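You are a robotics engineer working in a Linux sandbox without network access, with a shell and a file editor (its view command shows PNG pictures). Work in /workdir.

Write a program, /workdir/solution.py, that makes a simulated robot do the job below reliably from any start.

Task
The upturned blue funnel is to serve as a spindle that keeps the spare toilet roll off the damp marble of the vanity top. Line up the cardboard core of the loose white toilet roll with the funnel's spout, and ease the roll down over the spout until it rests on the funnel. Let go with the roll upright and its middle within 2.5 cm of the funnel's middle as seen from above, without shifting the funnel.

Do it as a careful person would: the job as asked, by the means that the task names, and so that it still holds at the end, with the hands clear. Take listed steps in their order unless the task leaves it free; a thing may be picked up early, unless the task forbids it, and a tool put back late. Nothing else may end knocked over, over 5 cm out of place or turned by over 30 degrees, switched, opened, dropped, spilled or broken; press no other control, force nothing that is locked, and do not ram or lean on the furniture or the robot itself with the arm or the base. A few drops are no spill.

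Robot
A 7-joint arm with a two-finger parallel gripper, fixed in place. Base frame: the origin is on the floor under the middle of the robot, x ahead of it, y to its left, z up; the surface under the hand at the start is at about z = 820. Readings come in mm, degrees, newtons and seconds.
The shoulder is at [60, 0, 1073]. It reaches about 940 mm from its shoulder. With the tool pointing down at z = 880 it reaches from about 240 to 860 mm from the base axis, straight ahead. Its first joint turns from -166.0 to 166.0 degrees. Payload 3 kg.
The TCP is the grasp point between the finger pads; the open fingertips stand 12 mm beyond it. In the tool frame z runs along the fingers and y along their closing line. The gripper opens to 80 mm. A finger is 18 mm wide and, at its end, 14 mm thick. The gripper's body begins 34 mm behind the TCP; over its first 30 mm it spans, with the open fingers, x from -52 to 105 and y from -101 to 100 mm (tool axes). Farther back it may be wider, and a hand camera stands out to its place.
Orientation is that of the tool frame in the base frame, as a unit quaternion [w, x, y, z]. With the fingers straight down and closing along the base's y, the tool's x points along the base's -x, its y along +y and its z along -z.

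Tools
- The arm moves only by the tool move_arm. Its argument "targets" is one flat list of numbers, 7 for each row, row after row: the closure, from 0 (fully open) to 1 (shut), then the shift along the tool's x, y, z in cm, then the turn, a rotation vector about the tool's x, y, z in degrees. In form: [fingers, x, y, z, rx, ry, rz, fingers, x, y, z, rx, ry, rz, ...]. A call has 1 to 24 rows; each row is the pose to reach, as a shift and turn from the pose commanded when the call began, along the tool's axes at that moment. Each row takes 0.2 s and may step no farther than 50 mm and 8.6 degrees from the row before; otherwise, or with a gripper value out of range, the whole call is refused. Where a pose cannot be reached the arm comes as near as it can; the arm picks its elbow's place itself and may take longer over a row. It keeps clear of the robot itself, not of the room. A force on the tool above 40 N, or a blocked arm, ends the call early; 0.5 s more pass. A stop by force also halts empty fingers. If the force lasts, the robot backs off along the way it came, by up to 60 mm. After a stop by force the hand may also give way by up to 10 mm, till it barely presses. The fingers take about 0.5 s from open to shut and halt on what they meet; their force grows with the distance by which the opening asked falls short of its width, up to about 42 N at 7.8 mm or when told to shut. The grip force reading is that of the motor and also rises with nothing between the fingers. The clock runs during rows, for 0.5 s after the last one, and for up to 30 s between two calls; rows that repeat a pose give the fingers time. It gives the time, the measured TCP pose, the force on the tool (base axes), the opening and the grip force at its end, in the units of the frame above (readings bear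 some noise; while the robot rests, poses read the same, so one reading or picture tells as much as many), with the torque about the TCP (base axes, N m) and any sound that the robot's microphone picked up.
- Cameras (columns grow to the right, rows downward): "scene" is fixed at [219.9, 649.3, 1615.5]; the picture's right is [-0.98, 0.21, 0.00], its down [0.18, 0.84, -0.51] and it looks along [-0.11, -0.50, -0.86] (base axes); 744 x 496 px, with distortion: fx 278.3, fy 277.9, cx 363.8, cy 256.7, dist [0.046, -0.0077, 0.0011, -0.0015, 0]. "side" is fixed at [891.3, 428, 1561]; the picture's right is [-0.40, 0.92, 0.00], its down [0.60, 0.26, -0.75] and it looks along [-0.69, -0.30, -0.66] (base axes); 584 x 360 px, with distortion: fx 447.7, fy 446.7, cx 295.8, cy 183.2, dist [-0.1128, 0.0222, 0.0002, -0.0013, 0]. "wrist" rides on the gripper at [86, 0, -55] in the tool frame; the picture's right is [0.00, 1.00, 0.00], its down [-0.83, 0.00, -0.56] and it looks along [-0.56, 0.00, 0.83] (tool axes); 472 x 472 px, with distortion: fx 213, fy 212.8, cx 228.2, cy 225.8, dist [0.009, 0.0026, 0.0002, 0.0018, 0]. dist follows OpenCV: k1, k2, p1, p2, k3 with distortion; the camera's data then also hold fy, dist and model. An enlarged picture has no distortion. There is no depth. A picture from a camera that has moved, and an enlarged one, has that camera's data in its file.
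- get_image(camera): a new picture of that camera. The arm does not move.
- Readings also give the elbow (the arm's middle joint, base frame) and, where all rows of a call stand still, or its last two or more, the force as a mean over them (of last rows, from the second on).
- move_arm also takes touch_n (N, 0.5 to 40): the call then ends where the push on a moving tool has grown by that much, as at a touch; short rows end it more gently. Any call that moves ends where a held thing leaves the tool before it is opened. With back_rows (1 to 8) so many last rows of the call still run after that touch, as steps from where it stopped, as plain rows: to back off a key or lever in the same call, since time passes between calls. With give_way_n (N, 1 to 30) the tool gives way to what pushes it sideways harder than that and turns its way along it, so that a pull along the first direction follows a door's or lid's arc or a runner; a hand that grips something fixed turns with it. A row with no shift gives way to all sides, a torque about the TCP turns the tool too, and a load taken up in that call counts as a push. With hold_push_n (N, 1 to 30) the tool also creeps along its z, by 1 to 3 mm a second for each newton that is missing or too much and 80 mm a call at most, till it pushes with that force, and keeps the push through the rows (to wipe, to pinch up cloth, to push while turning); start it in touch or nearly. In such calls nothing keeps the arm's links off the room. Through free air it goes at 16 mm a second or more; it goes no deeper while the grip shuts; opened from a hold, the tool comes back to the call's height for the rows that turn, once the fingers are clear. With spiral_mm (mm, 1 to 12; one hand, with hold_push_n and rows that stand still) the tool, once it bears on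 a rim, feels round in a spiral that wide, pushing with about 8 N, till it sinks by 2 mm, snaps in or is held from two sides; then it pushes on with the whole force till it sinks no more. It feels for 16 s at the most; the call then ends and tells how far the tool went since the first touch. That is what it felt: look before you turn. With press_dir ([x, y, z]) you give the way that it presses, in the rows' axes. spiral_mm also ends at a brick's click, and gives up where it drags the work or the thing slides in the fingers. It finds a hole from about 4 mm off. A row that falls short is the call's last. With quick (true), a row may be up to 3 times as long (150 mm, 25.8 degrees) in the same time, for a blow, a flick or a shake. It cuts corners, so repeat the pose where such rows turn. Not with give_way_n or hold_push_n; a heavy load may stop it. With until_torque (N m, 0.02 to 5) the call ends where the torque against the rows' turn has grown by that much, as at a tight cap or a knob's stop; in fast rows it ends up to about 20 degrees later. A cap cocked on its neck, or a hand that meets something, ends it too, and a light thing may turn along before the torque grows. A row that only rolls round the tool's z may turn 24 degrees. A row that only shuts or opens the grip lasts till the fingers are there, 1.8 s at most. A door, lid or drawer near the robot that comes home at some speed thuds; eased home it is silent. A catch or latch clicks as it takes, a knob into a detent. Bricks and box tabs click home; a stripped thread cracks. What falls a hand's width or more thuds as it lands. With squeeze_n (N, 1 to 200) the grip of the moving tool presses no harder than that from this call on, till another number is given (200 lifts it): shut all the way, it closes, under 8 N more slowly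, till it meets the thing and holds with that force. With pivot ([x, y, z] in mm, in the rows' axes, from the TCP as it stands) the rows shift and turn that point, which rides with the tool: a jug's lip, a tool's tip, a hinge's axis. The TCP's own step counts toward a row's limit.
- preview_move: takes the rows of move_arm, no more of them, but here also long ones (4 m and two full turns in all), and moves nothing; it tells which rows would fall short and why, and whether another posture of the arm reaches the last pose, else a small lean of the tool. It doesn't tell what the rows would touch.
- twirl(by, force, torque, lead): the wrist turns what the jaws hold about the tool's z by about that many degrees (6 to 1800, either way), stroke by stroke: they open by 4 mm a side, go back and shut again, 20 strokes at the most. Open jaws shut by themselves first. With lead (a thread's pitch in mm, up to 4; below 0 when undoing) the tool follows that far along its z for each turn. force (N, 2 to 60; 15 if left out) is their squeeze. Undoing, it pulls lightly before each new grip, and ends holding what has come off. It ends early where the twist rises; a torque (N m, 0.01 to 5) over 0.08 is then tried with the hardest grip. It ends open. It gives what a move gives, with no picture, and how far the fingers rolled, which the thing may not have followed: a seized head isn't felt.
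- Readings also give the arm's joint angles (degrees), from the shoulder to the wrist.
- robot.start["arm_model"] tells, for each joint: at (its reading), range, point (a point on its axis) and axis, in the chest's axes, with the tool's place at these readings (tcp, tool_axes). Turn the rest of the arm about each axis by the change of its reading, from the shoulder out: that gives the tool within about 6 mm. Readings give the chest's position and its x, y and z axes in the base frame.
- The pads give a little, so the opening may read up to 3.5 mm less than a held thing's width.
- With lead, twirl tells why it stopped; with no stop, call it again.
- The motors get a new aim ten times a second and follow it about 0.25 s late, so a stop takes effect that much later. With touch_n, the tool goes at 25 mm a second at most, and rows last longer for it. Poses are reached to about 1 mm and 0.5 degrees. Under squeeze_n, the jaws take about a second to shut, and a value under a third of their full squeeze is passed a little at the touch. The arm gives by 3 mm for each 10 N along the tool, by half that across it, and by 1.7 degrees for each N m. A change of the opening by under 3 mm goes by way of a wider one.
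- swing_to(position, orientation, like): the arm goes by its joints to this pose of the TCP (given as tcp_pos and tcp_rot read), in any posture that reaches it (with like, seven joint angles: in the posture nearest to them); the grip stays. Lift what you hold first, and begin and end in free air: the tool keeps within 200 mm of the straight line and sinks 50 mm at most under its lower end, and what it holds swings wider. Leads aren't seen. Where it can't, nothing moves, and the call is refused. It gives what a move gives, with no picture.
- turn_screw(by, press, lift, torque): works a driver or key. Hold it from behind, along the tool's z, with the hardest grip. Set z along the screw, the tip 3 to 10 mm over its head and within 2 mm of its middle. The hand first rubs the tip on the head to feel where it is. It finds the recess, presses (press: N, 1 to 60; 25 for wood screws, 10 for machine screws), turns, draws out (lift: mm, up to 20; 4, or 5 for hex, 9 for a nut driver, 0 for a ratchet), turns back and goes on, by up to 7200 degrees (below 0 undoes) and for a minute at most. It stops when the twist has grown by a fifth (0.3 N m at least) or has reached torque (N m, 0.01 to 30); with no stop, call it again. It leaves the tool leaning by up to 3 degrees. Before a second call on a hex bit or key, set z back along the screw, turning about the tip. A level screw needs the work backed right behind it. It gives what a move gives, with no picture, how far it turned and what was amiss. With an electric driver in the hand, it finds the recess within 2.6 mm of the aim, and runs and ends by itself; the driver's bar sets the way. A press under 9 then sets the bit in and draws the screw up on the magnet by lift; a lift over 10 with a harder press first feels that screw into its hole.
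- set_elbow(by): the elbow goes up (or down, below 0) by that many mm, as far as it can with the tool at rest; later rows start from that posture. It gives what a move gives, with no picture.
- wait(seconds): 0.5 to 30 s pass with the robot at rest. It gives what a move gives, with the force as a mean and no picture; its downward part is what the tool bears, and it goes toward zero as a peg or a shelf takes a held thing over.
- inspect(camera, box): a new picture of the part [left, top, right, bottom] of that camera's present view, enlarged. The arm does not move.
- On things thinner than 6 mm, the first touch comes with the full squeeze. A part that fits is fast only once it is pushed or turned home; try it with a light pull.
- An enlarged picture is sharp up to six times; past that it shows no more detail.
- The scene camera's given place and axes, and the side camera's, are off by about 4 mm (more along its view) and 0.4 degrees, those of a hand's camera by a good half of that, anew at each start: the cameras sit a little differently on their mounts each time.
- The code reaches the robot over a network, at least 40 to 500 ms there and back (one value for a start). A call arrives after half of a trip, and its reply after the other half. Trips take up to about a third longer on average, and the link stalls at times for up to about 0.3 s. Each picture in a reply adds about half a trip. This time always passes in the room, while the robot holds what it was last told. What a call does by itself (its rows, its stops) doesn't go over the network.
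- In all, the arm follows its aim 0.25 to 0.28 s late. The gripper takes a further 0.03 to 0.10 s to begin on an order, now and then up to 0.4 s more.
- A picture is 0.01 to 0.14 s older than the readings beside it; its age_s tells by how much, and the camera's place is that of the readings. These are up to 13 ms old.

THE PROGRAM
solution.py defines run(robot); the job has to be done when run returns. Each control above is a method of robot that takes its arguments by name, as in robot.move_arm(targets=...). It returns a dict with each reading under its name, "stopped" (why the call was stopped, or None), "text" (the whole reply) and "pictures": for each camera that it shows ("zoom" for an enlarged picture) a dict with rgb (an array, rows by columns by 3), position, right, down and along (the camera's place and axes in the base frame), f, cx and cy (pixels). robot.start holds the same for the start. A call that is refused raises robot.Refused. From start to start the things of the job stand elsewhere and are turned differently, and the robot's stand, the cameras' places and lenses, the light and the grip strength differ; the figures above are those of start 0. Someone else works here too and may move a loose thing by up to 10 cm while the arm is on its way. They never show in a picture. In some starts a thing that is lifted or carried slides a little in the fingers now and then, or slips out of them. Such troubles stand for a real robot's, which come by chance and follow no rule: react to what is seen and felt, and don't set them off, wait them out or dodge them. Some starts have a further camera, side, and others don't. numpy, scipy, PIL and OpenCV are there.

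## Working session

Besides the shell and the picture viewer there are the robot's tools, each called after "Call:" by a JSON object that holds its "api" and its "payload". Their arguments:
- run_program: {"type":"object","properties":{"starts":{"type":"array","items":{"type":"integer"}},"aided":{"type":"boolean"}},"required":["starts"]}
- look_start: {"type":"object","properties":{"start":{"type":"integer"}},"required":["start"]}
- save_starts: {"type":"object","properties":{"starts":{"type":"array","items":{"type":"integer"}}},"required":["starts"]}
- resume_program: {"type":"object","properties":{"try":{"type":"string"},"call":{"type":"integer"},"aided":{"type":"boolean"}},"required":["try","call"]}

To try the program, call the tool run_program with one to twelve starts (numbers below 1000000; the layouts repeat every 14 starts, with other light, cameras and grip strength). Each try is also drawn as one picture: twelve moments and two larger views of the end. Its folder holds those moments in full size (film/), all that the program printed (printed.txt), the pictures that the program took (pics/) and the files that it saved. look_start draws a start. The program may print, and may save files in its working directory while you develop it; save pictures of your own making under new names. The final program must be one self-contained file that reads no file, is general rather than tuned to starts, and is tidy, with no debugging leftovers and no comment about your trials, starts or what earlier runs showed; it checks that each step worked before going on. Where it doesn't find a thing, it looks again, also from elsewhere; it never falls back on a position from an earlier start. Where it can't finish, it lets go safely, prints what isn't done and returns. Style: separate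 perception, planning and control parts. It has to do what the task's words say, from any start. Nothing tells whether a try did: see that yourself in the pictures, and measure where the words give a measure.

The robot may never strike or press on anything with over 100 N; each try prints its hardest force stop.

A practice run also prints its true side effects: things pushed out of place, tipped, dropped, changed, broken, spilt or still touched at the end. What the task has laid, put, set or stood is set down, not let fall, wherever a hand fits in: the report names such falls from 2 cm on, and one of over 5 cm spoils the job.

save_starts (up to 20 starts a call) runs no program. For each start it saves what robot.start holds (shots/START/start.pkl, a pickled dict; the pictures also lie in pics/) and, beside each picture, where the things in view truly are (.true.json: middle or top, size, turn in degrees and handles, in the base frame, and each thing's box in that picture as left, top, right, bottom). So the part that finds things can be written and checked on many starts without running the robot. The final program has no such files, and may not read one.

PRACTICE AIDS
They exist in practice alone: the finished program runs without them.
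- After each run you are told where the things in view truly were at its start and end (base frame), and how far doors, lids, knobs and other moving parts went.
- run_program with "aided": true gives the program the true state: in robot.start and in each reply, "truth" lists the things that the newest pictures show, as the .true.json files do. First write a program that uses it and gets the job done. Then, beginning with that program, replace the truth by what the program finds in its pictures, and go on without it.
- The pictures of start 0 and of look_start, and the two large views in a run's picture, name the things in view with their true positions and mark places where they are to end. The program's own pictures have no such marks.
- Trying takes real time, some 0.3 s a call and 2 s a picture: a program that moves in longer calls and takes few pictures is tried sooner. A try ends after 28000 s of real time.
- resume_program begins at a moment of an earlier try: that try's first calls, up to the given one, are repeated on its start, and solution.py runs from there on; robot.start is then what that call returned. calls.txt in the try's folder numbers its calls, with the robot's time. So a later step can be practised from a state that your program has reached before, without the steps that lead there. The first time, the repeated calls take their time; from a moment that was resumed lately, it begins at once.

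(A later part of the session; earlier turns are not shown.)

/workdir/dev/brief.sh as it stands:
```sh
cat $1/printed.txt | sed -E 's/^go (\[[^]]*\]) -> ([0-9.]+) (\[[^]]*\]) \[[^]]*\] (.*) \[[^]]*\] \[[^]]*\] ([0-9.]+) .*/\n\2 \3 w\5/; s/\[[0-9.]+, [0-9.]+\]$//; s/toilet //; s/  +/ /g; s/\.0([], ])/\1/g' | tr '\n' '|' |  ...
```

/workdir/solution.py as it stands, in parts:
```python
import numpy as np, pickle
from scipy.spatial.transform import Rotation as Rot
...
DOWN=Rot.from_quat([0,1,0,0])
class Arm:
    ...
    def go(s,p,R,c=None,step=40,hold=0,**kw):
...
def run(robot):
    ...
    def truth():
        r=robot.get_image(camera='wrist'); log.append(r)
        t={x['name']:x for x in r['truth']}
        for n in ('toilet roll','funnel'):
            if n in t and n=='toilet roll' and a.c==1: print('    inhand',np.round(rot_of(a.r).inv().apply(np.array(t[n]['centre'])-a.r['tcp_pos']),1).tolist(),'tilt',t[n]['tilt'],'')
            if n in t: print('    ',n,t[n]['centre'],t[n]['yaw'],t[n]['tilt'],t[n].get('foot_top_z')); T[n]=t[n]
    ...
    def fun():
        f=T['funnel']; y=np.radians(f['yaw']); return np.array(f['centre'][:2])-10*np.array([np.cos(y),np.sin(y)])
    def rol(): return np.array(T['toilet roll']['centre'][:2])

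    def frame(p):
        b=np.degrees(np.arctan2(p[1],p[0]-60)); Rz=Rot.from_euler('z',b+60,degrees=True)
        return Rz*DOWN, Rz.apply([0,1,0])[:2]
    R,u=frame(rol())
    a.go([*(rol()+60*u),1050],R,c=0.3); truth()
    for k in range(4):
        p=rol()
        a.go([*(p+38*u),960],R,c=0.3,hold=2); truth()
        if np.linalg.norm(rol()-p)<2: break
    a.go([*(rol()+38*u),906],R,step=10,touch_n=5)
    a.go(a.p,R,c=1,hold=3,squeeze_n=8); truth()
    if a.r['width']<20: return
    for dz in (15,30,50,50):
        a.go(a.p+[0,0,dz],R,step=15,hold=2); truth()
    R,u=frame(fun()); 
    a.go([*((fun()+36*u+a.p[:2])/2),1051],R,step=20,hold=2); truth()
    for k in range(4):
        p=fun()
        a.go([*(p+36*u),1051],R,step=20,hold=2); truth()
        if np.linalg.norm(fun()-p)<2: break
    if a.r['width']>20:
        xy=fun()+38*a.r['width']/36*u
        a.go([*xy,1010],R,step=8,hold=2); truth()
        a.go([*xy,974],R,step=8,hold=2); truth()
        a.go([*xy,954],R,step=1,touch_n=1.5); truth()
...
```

View /workdir/runs/008_start8/film.png

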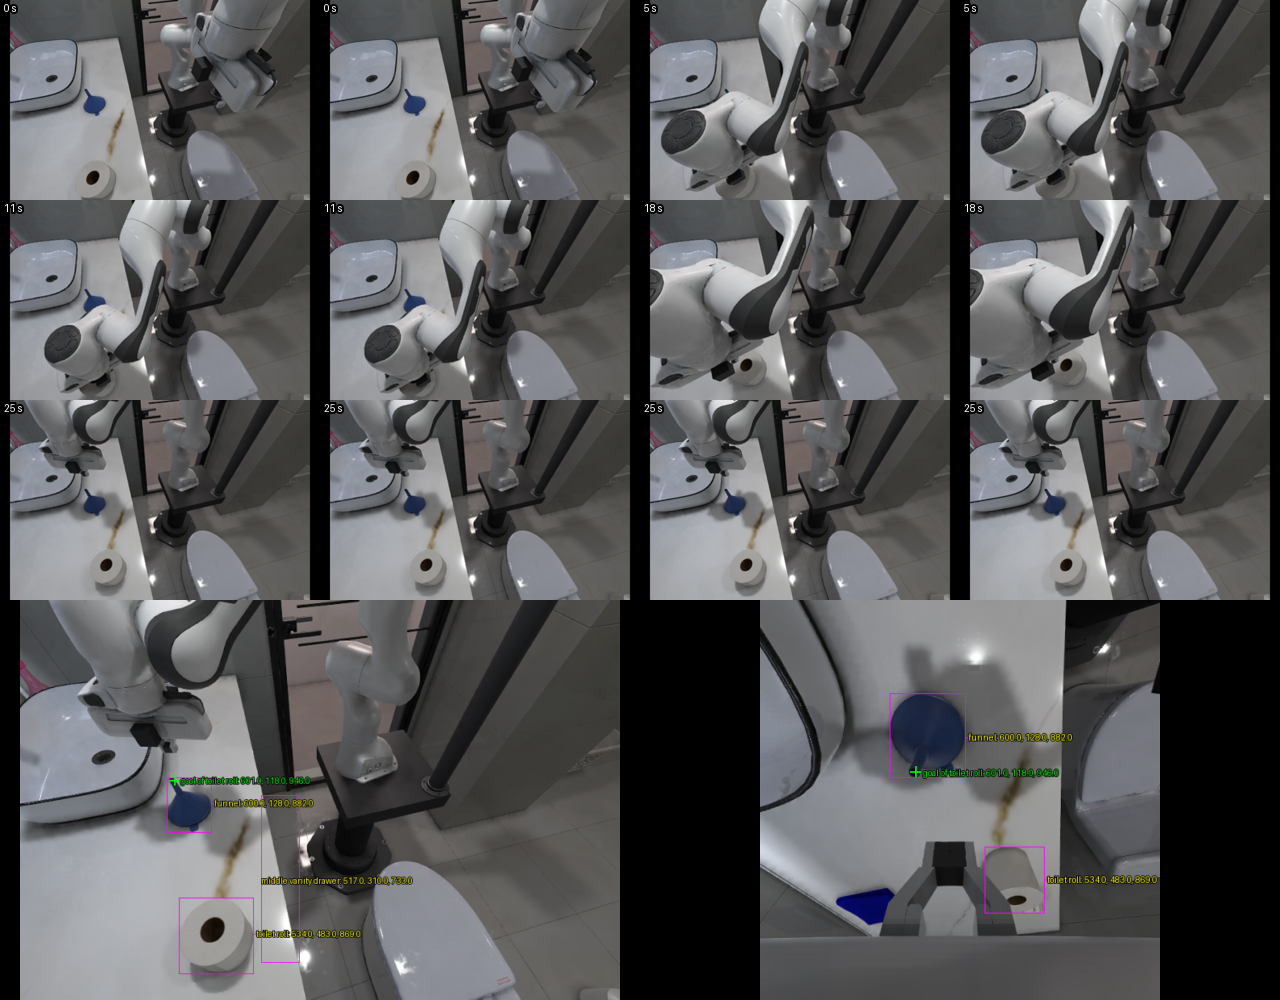

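```bash
cd /workdir; for s in 1 2 3 4 5 6 7 8 9 10 11 12; do echo -n "$s: "; grep inhand runs/008_start$s/printed.txt | sed -E 's/ *inhand //; s/ tilt /t/; s/, /,/g' | tr '\n' ' '; echo; done; cp solution.py dev/explore3.py
```

```text
1: [-0.4,-37.3,38.0]t0  [0.5,-37.7,38.7]t0  [-0.1,-37.5,38.2]t0  [0.2,-37.0,38.6]t0  [-0.1,-37.4,38.3]t0  [-0.4,-37.3,38.4]t0  [0.4,-37.0,38.7]t0  [0.4,-37.2,38.7]t0  [-0.1,-37.2,38.3]t0  [-0.4,-37.7,38.7]t0  
2: [0.7,-37.0,37.3]t0  [0.2,-36.5,37.2]t0  [0.3,-37.2,37.4]t0  [0.3,-36.9,37.2]t0  [0.4,-36.4,37.3]t0  [0.1,-37.3,37.8]t0  [0.2,-35.9,41.0]t0  [0.2,-36.3,41.1]t0  [0.1,-36.6,40.5]t0  [0.2,-36.7,41.1]t0  
3: [0.8,-37.9,37.0]t0  [0.2,-37.7,37.1]t0  [1.0,-37.9,37.4]t0  [0.5,-37.3,36.4]t0  [0.9,-37.8,37.2]t0  [0.6,-37.6,37.1]t0  [0.6,-37.9,36.8]t0  [1.0,-37.8,37.4]t0  [0.6,-37.3,36.8]t0  [0.6,-37.9,36.9]t0  
4: [-0.5,-37.1,36.6]t0  [-0.2,-37.6,37.0]t0  [-0.1,-37.8,36.3]t0  [-0.1,-37.7,36.7]t0  [-0.2,-37.4,36.7]t0  [-0.1,-37.5,36.9]t0  [-0.9,-37.7,36.8]t0  [-0.8,-37.6,36.8]t0  [-0.1,-37.6,36.2]t0  [-0.0,-37.7,36.4]t0  
5: [0.4,-36.9,35.1]t0  [0.9,-37.4,35.0]t0  [0.1,-36.9,35.7]t0  [0.5,-37.2,35.1]t0  [0.9,-37.4,34.7]t0  [0.4,-37.4,35.0]t0  [-0.0,-37.3,35.7]t0  [0.5,-37.4,35.3]t0  [0.9,-37.5,35.5]t0  [0.7,-37.4,35.3]t0  
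6: [-0.5,-37.2,37.3]t0  [-0.8,-37.8,37.5]t0  [-1.4,-37.3,37.6]t0  [-0.2,-37.5,37.5]t0  [-0.5,-37.6,36.8]t0  [-0.8,-36.9,36.9]t0  [-0.4,-37.2,41.6]t0  [0.1,-37.3,41.0]t0  [-0.5,-36.7,41.4]t0  [-0.5,-36.7,41.8]t0  
7: [0.2,-36.9,37.1]t0  [0.1,-37.4,37.3]t0  [-0.2,-37.3,37.0]t0  [0.6,-37.3,37.4]t0  [0.4,-37.6,36.8]t0  [-0.2,-37.5,37.4]t0  [-0.1,-37.6,36.9]t0  [0.5,-37.3,36.9]t0  [0.1,-37.5,37.5]t0  [-0.0,-37.2,36.9]t0  
8: [-0.3,-37.4,37.9]t0  [-0.7,-36.9,38.1]t0  [-0.1,-37.4,37.9]t0  [-0.4,-37.5,37.9]t0  [16.5,12.0,183.3]t0  [-152.0,68.7,181.6]t0  [-326.8,136.5,181.8]t0  
9: [0.1,-36.3,37.3]t0  [-0.2,-36.7,37.5]t0  [-0.0,-36.5,37.1]t0  [-0.2,-36.8,37.2]t0  [-0.2,-36.7,37.7]t0  [-0.2,-36.6,37.1]t0  [-0.2,-36.0,37.2]t0  [-0.0,-36.2,37.6]t0  [-0.8,-36.8,37.0]t0  [0.6,-37.0,37.2]t0  
10: [0.1,-37.1,37.4]t0  [0.7,-37.6,37.2]t0  [0.7,-37.7,37.8]t0  [0.6,-37.5,37.6]t0  [0.5,-37.2,38.0]t0  [0.4,-37.6,37.6]t0  [0.4,-37.6,37.8]t0  [0.8,-37.6,37.3]t0  [1.0,-38.2,37.8]t0  [1.1,-37.4,37.9]t0  
11: [0.5,-37.6,37.1]t0  [-0.3,-37.4,37.1]t0  [-0.0,-37.7,36.8]t0  [0.0,-37.6,37.5]t0  [0.0,-37.7,36.8]t0  [-0.2,-37.4,36.6]t0  [-0.5,-37.5,37.4]t0  [-0.4,-37.7,36.9]t0  [0.2,-37.6,37.2]t0  [-0.0,-37.7,37.2]t0  
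12: [0.8,-37.3,37.0]t0  [0.6,-37.5,37.4]t0  [0.7,-38.2,36.7]t0  [0.9,-37.7,37.3]t0  [0.9,-38.2,36.9]t0  [1.0,-37.7,37.3]t0  [0.4,-37.6,36.7]t0  [0.9,-38.2,37.1]t0  [0.7,-37.2,37.5]t0  [0.7,-38.1,37.3]t0  
```

```bash
cd /workdir; python3 - <<'E'
s=open('dev/explore3.py').read()
head=s[:s.index("    def frame")]
head=head.replace("import numpy as np, pickle","import numpy as np, pickle, builtins\nOUT=open('out.txt','w')\ndef print(*a): builtins.print(*a,file=OUT,flush=True)\nSQ=25")
body='''
    def frame(p):
        b=np.degrees(np.arctan2(p[1],p[0]-60)); Rz=Rot.from_euler('z',b+60,degrees=True)
        return Rz*DOWN, Rz.apply([0,1,0])[:2]
    R,u=frame(rol())
    a.go([*(rol()+60*u),1050],R,c=0.3); truth()
    for k in range(4):
        p=rol()
        a.go([*(p+38*u),960],R,c=0.3,hold=2); truth()
        if np.linalg.norm(rol()-p)<2: break
    a.go([*(rol()+38*u),904],R,step=10,touch_n=5)
    a.go(a.p,R,c=1,hold=3,squeeze_n=SQ); truth()
    if a.r['width']<20: return
    home=a.p.copy(); R0=R
    for dz in (45,100):
        a.go(a.p+[0,0,dz],R,step=15,hold=2); truth()
        if a.r['width']<20: return
    for k in range(2):
        R,u=frame(fun()); 
        a.go([*(fun()+36*u),1051],R,step=20,hold=2); truth()
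        if a.r['width']<20: return
        a.go([*home[:2],1051],R0,step=20,hold=2); truth()
        if a.r['width']<20: return
'''
open('solution.py','w').write(head+body)
E
cat > dev/inhand.sh <<'E'
for d in $(ls -d runs/$1_* | sort -V); do echo -n "$(basename $d): "; grep inhand $d/out.txt | sed -E 's/ *inhand //; s/ tilt /t/; s/, /,/g' | tr '\n' ' '; grep -c "left the tool" $d/out.txt; done
E
```

```text
(no output)
```

Call:
{"api": "run_program", "payload": {"starts": [1,2,3,4,5,6,7,8,9,10,11,12], "aided": true}}

```text
start 1: the program ran to its end; ended at 34 s after 19 calls; force stops 0; side effects: toilet roll is still touched; picture: runs/009_start1/film.png
truly, at the start (base frame, mm): toilet roll middle [521.0, 511.0, 869.0], turned 162.0 degrees; funnel middle [484.0, 111.0, 882.0], turned -53.0 degrees
truly, at the end (base frame, mm): toilet roll middle [521.0, 511.0, 1015.0], turned 162.0 degrees; funnel middle [484.0, 111.0, 882.0], turned -53.0 degrees; soap box middle [439.0, 680.0, 837.0], turned -90.0 degrees; middle vanity drawer middle [467.0, 310.0, 733.0], slid to 0.0 (shut 0.0, open 300.0)
truly, parts that move: middle vanity drawer slides from 0 (shut) to 300 (open) mm: 0 at the start, 0 to 0 on the way, 0 at the end

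start 2: the program crashed; ended at 16 s after 12 calls; force stops 0; side effects: toilet roll is still touched; picture: runs/009_start2/film.png
truly, at the start (base frame, mm): toilet roll middle [476.0, 580.0, 869.0], turned 5.0 degrees; funnel middle [552.0, 82.0, 882.0], turned -161.0 degrees
truly, at the end (base frame, mm): toilet roll middle [474.0, 579.0, 1005.0], turned 8.0 degrees; funnel middle [552.0, 82.0, 882.0], turned -161.0 degrees; soap box middle [589.0, 680.0, 837.0], turned -90.0 degrees
truly, parts that move: left vanity drawer slides from 0 (shut) to 220 (open) mm: 0 at the start, 0 to 0 on the way, 0 at the end; middle vanity drawer slides from 0 (shut) to 300 (open) mm: 0 at the start, 0 to 0 on the way, 0 at the end
Traceback (most recent call last):
  File "solution.py", line 56, in run
    a.go([*(fun()+36*u),1051],R,step=20,hold=2); truth()
    ~~~~^^^^^^^^^^^^^^^^^^^^^^^^^^^^^^^^^^^^^^^
  File "solution.py", line 19, in go
    s.r=s.robot.move_arm(targets=[float(x) for x in rows],**kw)
        ~~~~~~~~~~~~~~~~^^^^^^^^^^^^^^^^^^^^^^^^^^^^^^^^^^^^^^^
Refused: targets must be a list of 7 to 168 entries

start 3: the program ran to its end; ended at 27 s after 21 calls; force stops 0; side effects: toilet roll is still touched; picture: runs/009_start3/film.png
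truly, at the start (base frame, mm): toilet roll middle [467.0, 569.0, 869.0], turned -2.0 degrees; funnel middle [478.0, 406.0, 882.0], turned 168.0 degrees
truly, at the end (base frame, mm): toilet roll middle [539.0, 548.0, 1015.0], turned -4.0 degrees; funnel middle [478.0, 406.0, 882.0], turned 168.0 degrees; soap box middle [520.0, 746.0, 837.0], turned -90.0 degrees; middle vanity drawer middle [467.0, 310.0, 733.0], slid to 0.0 (shut 0.0, open 300.0); left vanity drawer middle [468.0, 760.0, 733.0], slid to 0.0 (shut 0.0, open 220.0)
truly, parts that move: left vanity drawer slides from 0 (shut) to 220 (open) mm: 0 at the start, 0 to 0 on the way, 0 at the end; middle vanity drawer slides from 0 (shut) to 300 (open) mm: 0 at the start, 0 to 0 on the way, 0 at the end

start 4: the program ran to its end; ended at 37 s after 19 calls; force stops 0; side effects: toilet roll is still touched; picture: runs/009_start4/film.png
truly, at the start (base frame, mm): toilet roll middle [538.0, 437.0, 869.0], turned -175.0 degrees; funnel middle [620.0, 179.0, 882.0], turned -179.0 degrees
truly, at the end (base frame, mm): toilet roll middle [537.0, 438.0, 1015.0], turned -175.0 degrees; funnel middle [620.0, 179.0, 882.0], turned -179.0 degrees; middle vanity drawer middle [517.0, 310.0, 733.0], slid to 0.0 (shut 0.0, open 300.0); soap box middle [736.0, 680.0, 837.0], turned -90.0 degrees
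truly, parts that move: middle vanity drawer slides from 0 (shut) to 300 (open) mm: 0 at the start, 0 to 0 on the way, 0 at the end

start 5: the program ran to its end; ended at 34 s after 19 calls; force stops 0; side effects: none; picture: runs/009_start5/film.png
truly, at the start (base frame, mm): toilet roll middle [544.0, 599.0, 869.0], turned -88.0 degrees; funnel middle [615.0, 344.0, 882.0], turned -153.0 degrees
truly, at the end (base frame, mm): toilet roll middle [537.0, 599.0, 869.0], turned -85.0 degrees; funnel middle [615.0, 344.0, 882.0], turned -153.0 degrees; soap box middle [570.0, 800.0, 837.0], turned -90.0 degrees; left vanity drawer middle [518.0, 810.0, 733.0], slid to 0.0 (shut 0.0, open 220.0); middle vanity drawer middle [517.0, 360.0, 733.0], slid to 0.0 (shut 0.0, open 300.0)
truly, parts that move: middle vanity drawer slides from 0 (shut) to 300 (open) mm: 0 at the start, 0 to 0 on the way, 0 at the end; left vanity drawer slides from 0 (shut) to 220 (open) mm: 0 at the start, 0 to 0 on the way, 0 at the end

start 6: the program ran to its end; ended at 36 s after 19 calls; force stops 0; side effects: toilet roll is still touched; picture: runs/009_start6/film.png
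truly, at the start (base frame, mm): toilet roll middle [385.0, 487.0, 869.0], turned 110.0 degrees; funnel middle [495.0, 217.0, 882.0], turned 89.0 degrees
truly, at the end (base frame, mm): toilet roll middle [383.0, 486.0, 1014.0], turned 102.0 degrees; funnel middle [495.0, 217.0, 882.0], turned 89.0 degrees; soap box middle [325.0, 630.0, 837.0], turned -90.0 degrees; middle vanity drawer middle [417.0, 260.0, 733.0], slid to 0.0 (shut 0.0, open 300.0); left vanity drawer middle [418.0, 710.0, 733.0], slid to 0.0 (shut 0.0, open 220.0)
truly, parts that move: middle vanity drawer slides from 0 (shut) to 300 (open) mm: 0 at the start, 0 to 0 on the way, 0 at the end; left vanity drawer slides from 0 (shut) to 220 (open) mm: 0 at the start, 0 to 0 on the way, 0 at the end

start 7: the program ran to its end; ended at 31 s after 19 calls; force stops 0; side effects: toilet roll is still touched; picture: runs/009_start7/film.png
truly, at the start (base frame, mm): toilet roll middle [592.0, 307.0, 869.0], turned 38.0 degrees; funnel middle [521.0, 120.0, 882.0], turned 146.0 degrees; soap box middle [520.0, 564.0, 837.0], turned -90.0 degrees
truly, at the end (base frame, mm): toilet roll middle [591.0, 307.0, 1016.0], turned 37.0 degrees; funnel middle [521.0, 120.0, 882.0], turned 146.0 degrees; middle vanity drawer middle [467.0, 260.0, 733.0], slid to 0.0 (shut 0.0, open 300.0); soap box middle [520.0, 564.0, 837.0], turned -90.0 degrees
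truly, parts that move: middle vanity drawer slides from 0 (shut) to 300 (open) mm: 0 at the start, 0 to 0 on the way, 0 at the end; left vanity drawer slides from 0 (shut) to 220 (open) mm: 0 at the start, 0 to 0 on the way, 0 at the end

start 8: the program ran to its end; ended at 39 s after 21 calls; force stops 0; side effects: none; picture: runs/009_start8/film.png
truly, at the start (base frame, mm): toilet roll middle [579.0, 511.0, 869.0], turned 84.0 degrees; funnel middle [600.0, 128.0, 882.0], turned 98.0 degrees
truly, at the end (base frame, mm): toilet roll middle [488.0, 538.0, 869.0], turned 93.0 degrees; funnel middle [600.0, 128.0, 882.0], turned 98.0 degrees; soap box middle [491.0, 680.0, 837.0], turned -90.0 degrees; left vanity drawer middle [518.0, 760.0, 733.0], slid to 0.0 (shut 0.0, open 220.0)
truly, parts that move: middle vanity drawer slides from 0 (shut) to 300 (open) mm: 0 at the start, 0 to 0 on the way, 0 at the end; left vanity drawer slides from 0 (shut) to 220 (open) mm: 0 at the start, 0 to 0 on the way, 0 at the end

start 9: the program ran to its end; ended at 38 s after 19 calls; force stops 0; side effects: toilet roll is still touched; picture: runs/009_start9/film.png
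truly, at the start (base frame, mm): toilet roll middle [504.0, 339.0, 869.0], turned 143.0 degrees; funnel middle [470.0, -22.0, 882.0], turned -136.0 degrees
truly, at the end (base frame, mm): toilet roll middle [502.0, 339.0, 1015.0], turned 142.0 degrees; funnel middle [470.0, -22.0, 882.0], turned -136.0 degrees; soap box middle [520.0, 483.0, 837.0], turned -90.0 degrees
truly, parts that move: middle vanity drawer slides from 0 (shut) to 300 (open) mm: 0 at the start, 0 to 0 on the way, 0 at the end

start 10: the program ran to its end; ended at 31 s after 19 calls; force stops 0; side effects: toilet roll is still touched; picture: runs/009_start10/film.png
truly, at the start (base frame, mm): toilet roll middle [443.0, 413.0, 869.0], turned -128.0 degrees; funnel middle [506.0, 154.0, 882.0], turned 121.0 degrees
truly, at the end (base frame, mm): toilet roll middle [443.0, 412.0, 1014.0], turned -129.0 degrees; funnel middle [506.0, 154.0, 882.0], turned 121.0 degrees; middle vanity drawer middle [467.0, 360.0, 733.0], slid to 0.0 (shut 0.0, open 300.0); soap box middle [596.0, 730.0, 837.0], turned -90.0 degrees
truly, parts that move: middle vanity drawer slides from 0 (shut) to 300 (open) mm: 0 at the start, 0 to 0 on the way, 0 at the end; left vanity drawer slides from 0 (shut) to 220 (open) mm: 0 at the start, 0 to 0 on the way, 0 at the end

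start 11: the program crashed; ended at 18 s after 12 calls; force stops 0; side effects: toilet roll is still touched; picture: runs/009_start11/film.png
truly, at the start (base frame, mm): toilet roll middle [514.0, 570.0, 869.0], turned 168.0 degrees; funnel middle [605.0, 100.0, 882.0], turned 103.0 degrees
truly, at the end (base frame, mm): toilet roll middle [513.0, 570.0, 1005.0], turned 168.0 degrees; funnel middle [605.0, 100.0, 882.0], turned 103.0 degrees; soap box middle [570.0, 696.0, 837.0], turned -90.0 degrees; left vanity drawer middle [518.0, 710.0, 733.0], slid to 0.0 (shut 0.0, open 220.0); hand towel middle [659.0, 890.0, 1283.0]
truly, parts that move: left vanity drawer slides from 0 (shut) to 220 (open) mm: 0 at the start, 0 to 0 on the way, 0 at the end; middle vanity drawer slides from 0 (shut) to 300 (open) mm: 0 at the start, 0 to 0 on the way, 0 at the end
Traceback (most recent call last):
  File "solution.py", line 56, in run
    a.go([*(fun()+36*u),1051],R,step=20,hold=2); truth()
    ~~~~^^^^^^^^^^^^^^^^^^^^^^^^^^^^^^^^^^^^^^^
  File "solution.py", line 19, in go
    s.r=s.robot.move_arm(targets=[float(x) for x in rows],**kw)
        ~~~~~~~~~~~~~~~~^^^^^^^^^^^^^^^^^^^^^^^^^^^^^^^^^^^^^^^
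Refused: targets must be a list of 7 to 168 entries

start 12: the program ran to its end; ended at 33 s after 21 calls; force stops 0; side effects: toilet roll is still touched; picture: runs/009_start12/film.png
truly, at the start (base frame, mm): toilet roll middle [430.0, 482.0, 869.0], turned 177.0 degrees; funnel middle [507.0, 671.0, 882.0], turned -22.0 degrees; middle vanity drawer middle [467.0, 360.0, 733.0], slid to 0.0 (shut 0.0, open 300.0)
truly, at the end (base frame, mm): toilet roll middle [488.0, 454.0, 1016.0], turned 176.0 degrees; funnel middle [507.0, 671.0, 882.0], turned -22.0 degrees; middle vanity drawer middle [467.0, 360.0, 733.0], slid to 0.0 (shut 0.0, open 300.0)
truly, parts that move: middle vanity drawer slides from 0 (shut) to 300 (open) mm: 0 at the start, 0 to 0 on the way, 0 at the end; left vanity drawer slides from 0 (shut) to 220 (open) mm: 0 at the start, 0 to 0 on the way, 0 at the end
```

```bash
cd /workdir; bash dev/inhand.sh 009
```

```text
009_start1: [-0.5,-37.5,36.0]t0  [-0.4,-37.2,36.1]t0  [-0.0,-37.4,36.2]t0  [-0.5,-37.4,36.0]t0  [0.2,-37.4,36.3]t0  [-0.1,-38.2,35.9]t0  [-0.3,-37.6,36.4]t0  0
009_start2: [0.1,-36.8,36.0]t0  [-0.1,-37.1,36.4]t0  [0.5,-37.0,44.1]t1  0
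009_start3: [0.9,-37.8,35.2]t0  [0.6,-37.8,35.8]t0  [1.0,-37.9,35.5]t0  [0.4,-37.5,35.7]t0  [0.1,-37.7,34.9]t0  [0.7,-37.2,35.5]t0  [0.7,-37.5,35.7]t0  0
009_start4: [-0.6,-37.2,35.7]t0  [-0.4,-37.3,35.9]t0  [-0.6,-37.0,35.3]t0  [-0.5,-37.7,34.7]t0  [-0.9,-37.2,36.0]t0  [-0.1,-37.6,35.8]t0  [-0.7,-38.0,35.4]t0  0
009_start5: [-0.2,-37.0,34.6]t0  [-0.2,-37.5,34.3]t0  [0.1,-36.5,34.7]t0  [0.2,-37.3,34.2]t0  [0.2,-37.1,35.4]t1  [1.0,-36.5,35.8]t1  [-2.5,-30.9,181.9]t0  1
009_start6: [-0.1,-37.1,35.2]t0  [-0.5,-37.9,34.9]t0  [-0.2,-37.5,34.7]t0  [-0.5,-37.3,37.3]t0  [0.4,-36.7,37.1]t0  [-0.7,-36.3,37.9]t1  [-0.2,-36.1,36.8]t1  0
009_start7: [-0.7,-37.3,35.0]t0  [0.2,-37.4,34.7]t0  [-0.3,-37.9,34.5]t0  [-0.3,-37.8,34.9]t0  [-0.4,-37.1,35.3]t0  [-0.3,-37.6,34.9]t0  [-0.2,-37.4,34.7]t0  0
009_start8: [-1.4,-37.4,35.6]t0  [-1.6,-37.1,35.8]t0  [-0.9,-36.6,35.9]t0  [0.3,-37.3,35.6]t0  [0.4,-36.9,35.4]t0  [0.6,-37.5,35.5]t0  [8.1,0.7,182.4]t0  1
009_start9: [0.3,-36.1,35.3]t0  [-0.4,-36.4,35.9]t0  [0.4,-36.3,35.2]t0  [0.1,-36.7,35.3]t0  [-0.2,-36.8,36.0]t0  [-0.5,-36.3,35.2]t0  [0.3,-36.0,35.7]t0  0
009_start10: [0.4,-37.3,36.0]t0  [0.2,-38.2,36.5]t0  [0.2,-37.4,35.4]t0  [0.8,-38.0,35.6]t0  [0.2,-37.6,36.3]t0  [0.8,-37.2,36.2]t0  [0.7,-37.8,36.3]t0  0
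009_start11: [-0.6,-37.6,36.0]t0  [-0.4,-38.2,36.3]t0  [-1.5,-37.5,44.8]t1  0
009_start12: [0.7,-37.8,35.2]t0  [1.1,-37.8,35.5]t0  [0.4,-38.0,35.7]t0  [0.6,-37.1,35.7]t0  [0.5,-37.5,35.8]t0  [0.6,-37.3,35.6]t0  [0.5,-38.3,35.2]t0  0
```

Call:
{"api": "save_starts", "payload": {"starts": [20,21,22,23,24,25,26,27,28,29,30,31,32,33,34,35,36,37,38,39]}}

```text
shots/20: start.pkl, pics/000_scene.true.json, pics/000_wrist.true.json, pics/000_side.true.json
shots/21: start.pkl, pics/000_scene.true.json, pics/000_wrist.true.json, pics/000_side.true.json
shots/22: start.pkl, pics/000_scene.true.json, pics/000_wrist.true.json, pics/000_side.true.json
shots/23: start.pkl, pics/000_scene.true.json, pics/000_wrist.true.json, pics/000_side.true.json
shots/24: start.pkl, pics/000_scene.true.json, pics/000_wrist.true.json, pics/000_side.true.json
shots/25: start.pkl, pics/000_scene.true.json, pics/000_wrist.true.json, pics/000_side.true.json
shots/26: start.pkl, pics/000_scene.true.json, pics/000_wrist.true.json, pics/000_side.true.json
shots/27: start.pkl, pics/000_scene.true.json, pics/000_wrist.true.json, pics/000_side.true.json
shots/28: start.pkl, pics/000_scene.true.json, pics/000_wrist.true.json, pics/000_side.true.json
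shots/29: start.pkl, pics/000_scene.true.json, pics/000_wrist.true.json, pics/000_side.true.json
shots/30: start.pkl, pics/000_scene.true.json, pics/000_wrist.true.json, pics/000_side.true.json
shots/31: start.pkl, pics/000_scene.true.json, pics/000_wrist.true.json, pics/000_side.true.json
shots/32: start.pkl, pics/000_scene.true.json, pics/000_wrist.true.json, pics/000_side.true.json
shots/33: start.pkl, pics/000_scene.true.json, pics/000_wrist.true.json, pics/000_side.true.json
shots/34: start.pkl, pics/000_scene.true.json, pics/000_wrist.true.json, pics/000_side.true.json
shots/35: start.pkl, pics/000_scene.true.json, pics/000_wrist.true.json, pics/000_side.true.json
shots/36: start.pkl, pics/000_scene.true.json, pics/000_wrist.true.json, pics/000_side.true.json
shots/37: start.pkl, pics/000_scene.true.json, pics/000_wrist.true.json, pics/000_side.true.json
shots/38: start.pkl, pics/000_scene.true.json, pics/000_wrist.true.json, pics/000_side.true.json
shots/39: start.pkl, pics/000_scene.true.json, pics/000_wrist.true.json, pics/000_side.true.json
```

Call:
{"api": "save_starts", "payload": {"starts": [40,41,42,43,44,45,46,47,48,49,50,51,52,53,54,55,56,57,58,59]}}

```text
shots/40: start.pkl, pics/000_scene.true.json, pics/000_wrist.true.json, pics/000_side.true.json
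shots/41: start.pkl, pics/000_scene.true.json, pics/000_wrist.true.json, pics/000_side.true.json
shots/42: start.pkl, pics/000_scene.true.json, pics/000_wrist.true.json, pics/000_side.true.json
shots/43: start.pkl, pics/000_scene.true.json, pics/000_wrist.true.json, pics/000_side.true.json
shots/44: start.pkl, pics/000_scene.true.json, pics/000_wrist.true.json, pics/000_side.true.json
shots/45: start.pkl, pics/000_scene.true.json, pics/000_wrist.true.json, pics/000_side.true.json
shots/46: start.pkl, pics/000_scene.true.json, pics/000_wrist.true.json, pics/000_side.true.json
shots/47: start.pkl, pics/000_scene.true.json, pics/000_wrist.true.json, pics/000_side.true.json
shots/48: start.pkl, pics/000_scene.true.json, pics/000_wrist.true.json, pics/000_side.true.json
shots/49: start.pkl, pics/000_scene.true.json, pics/000_wrist.true.json, pics/000_side.true.json
shots/50: start.pkl, pics/000_scene.true.json, pics/000_wrist.true.json, pics/000_side.true.json
shots/51: start.pkl, pics/000_scene.true.json, pics/000_wrist.true.json, pics/000_side.true.json
shots/52: start.pkl, pics/000_scene.true.json, pics/000_wrist.true.json, pics/000_side.true.json
shots/53: start.pkl, pics/000_scene.true.json, pics/000_wrist.true.json, pics/000_side.true.json
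shots/54: start.pkl, pics/000_scene.true.json, pics/000_wrist.true.json, pics/000_side.true.json
shots/55: start.pkl, pics/000_scene.true.json, pics/000_wrist.true.json, pics/000_side.true.json
shots/56: start.pkl, pics/000_scene.true.json, pics/000_wrist.true.json, pics/000_side.true.json
shots/57: start.pkl, pics/000_scene.true.json, pics/000_wrist.true.json, pics/000_side.true.json
shots/58: start.pkl, pics/000_scene.true.json, pics/000_wrist.true.json, pics/000_side.true.json
shots/59: start.pkl, pics/000_scene.true.json, pics/000_wrist.true.json, pics/000_side.true.json
```

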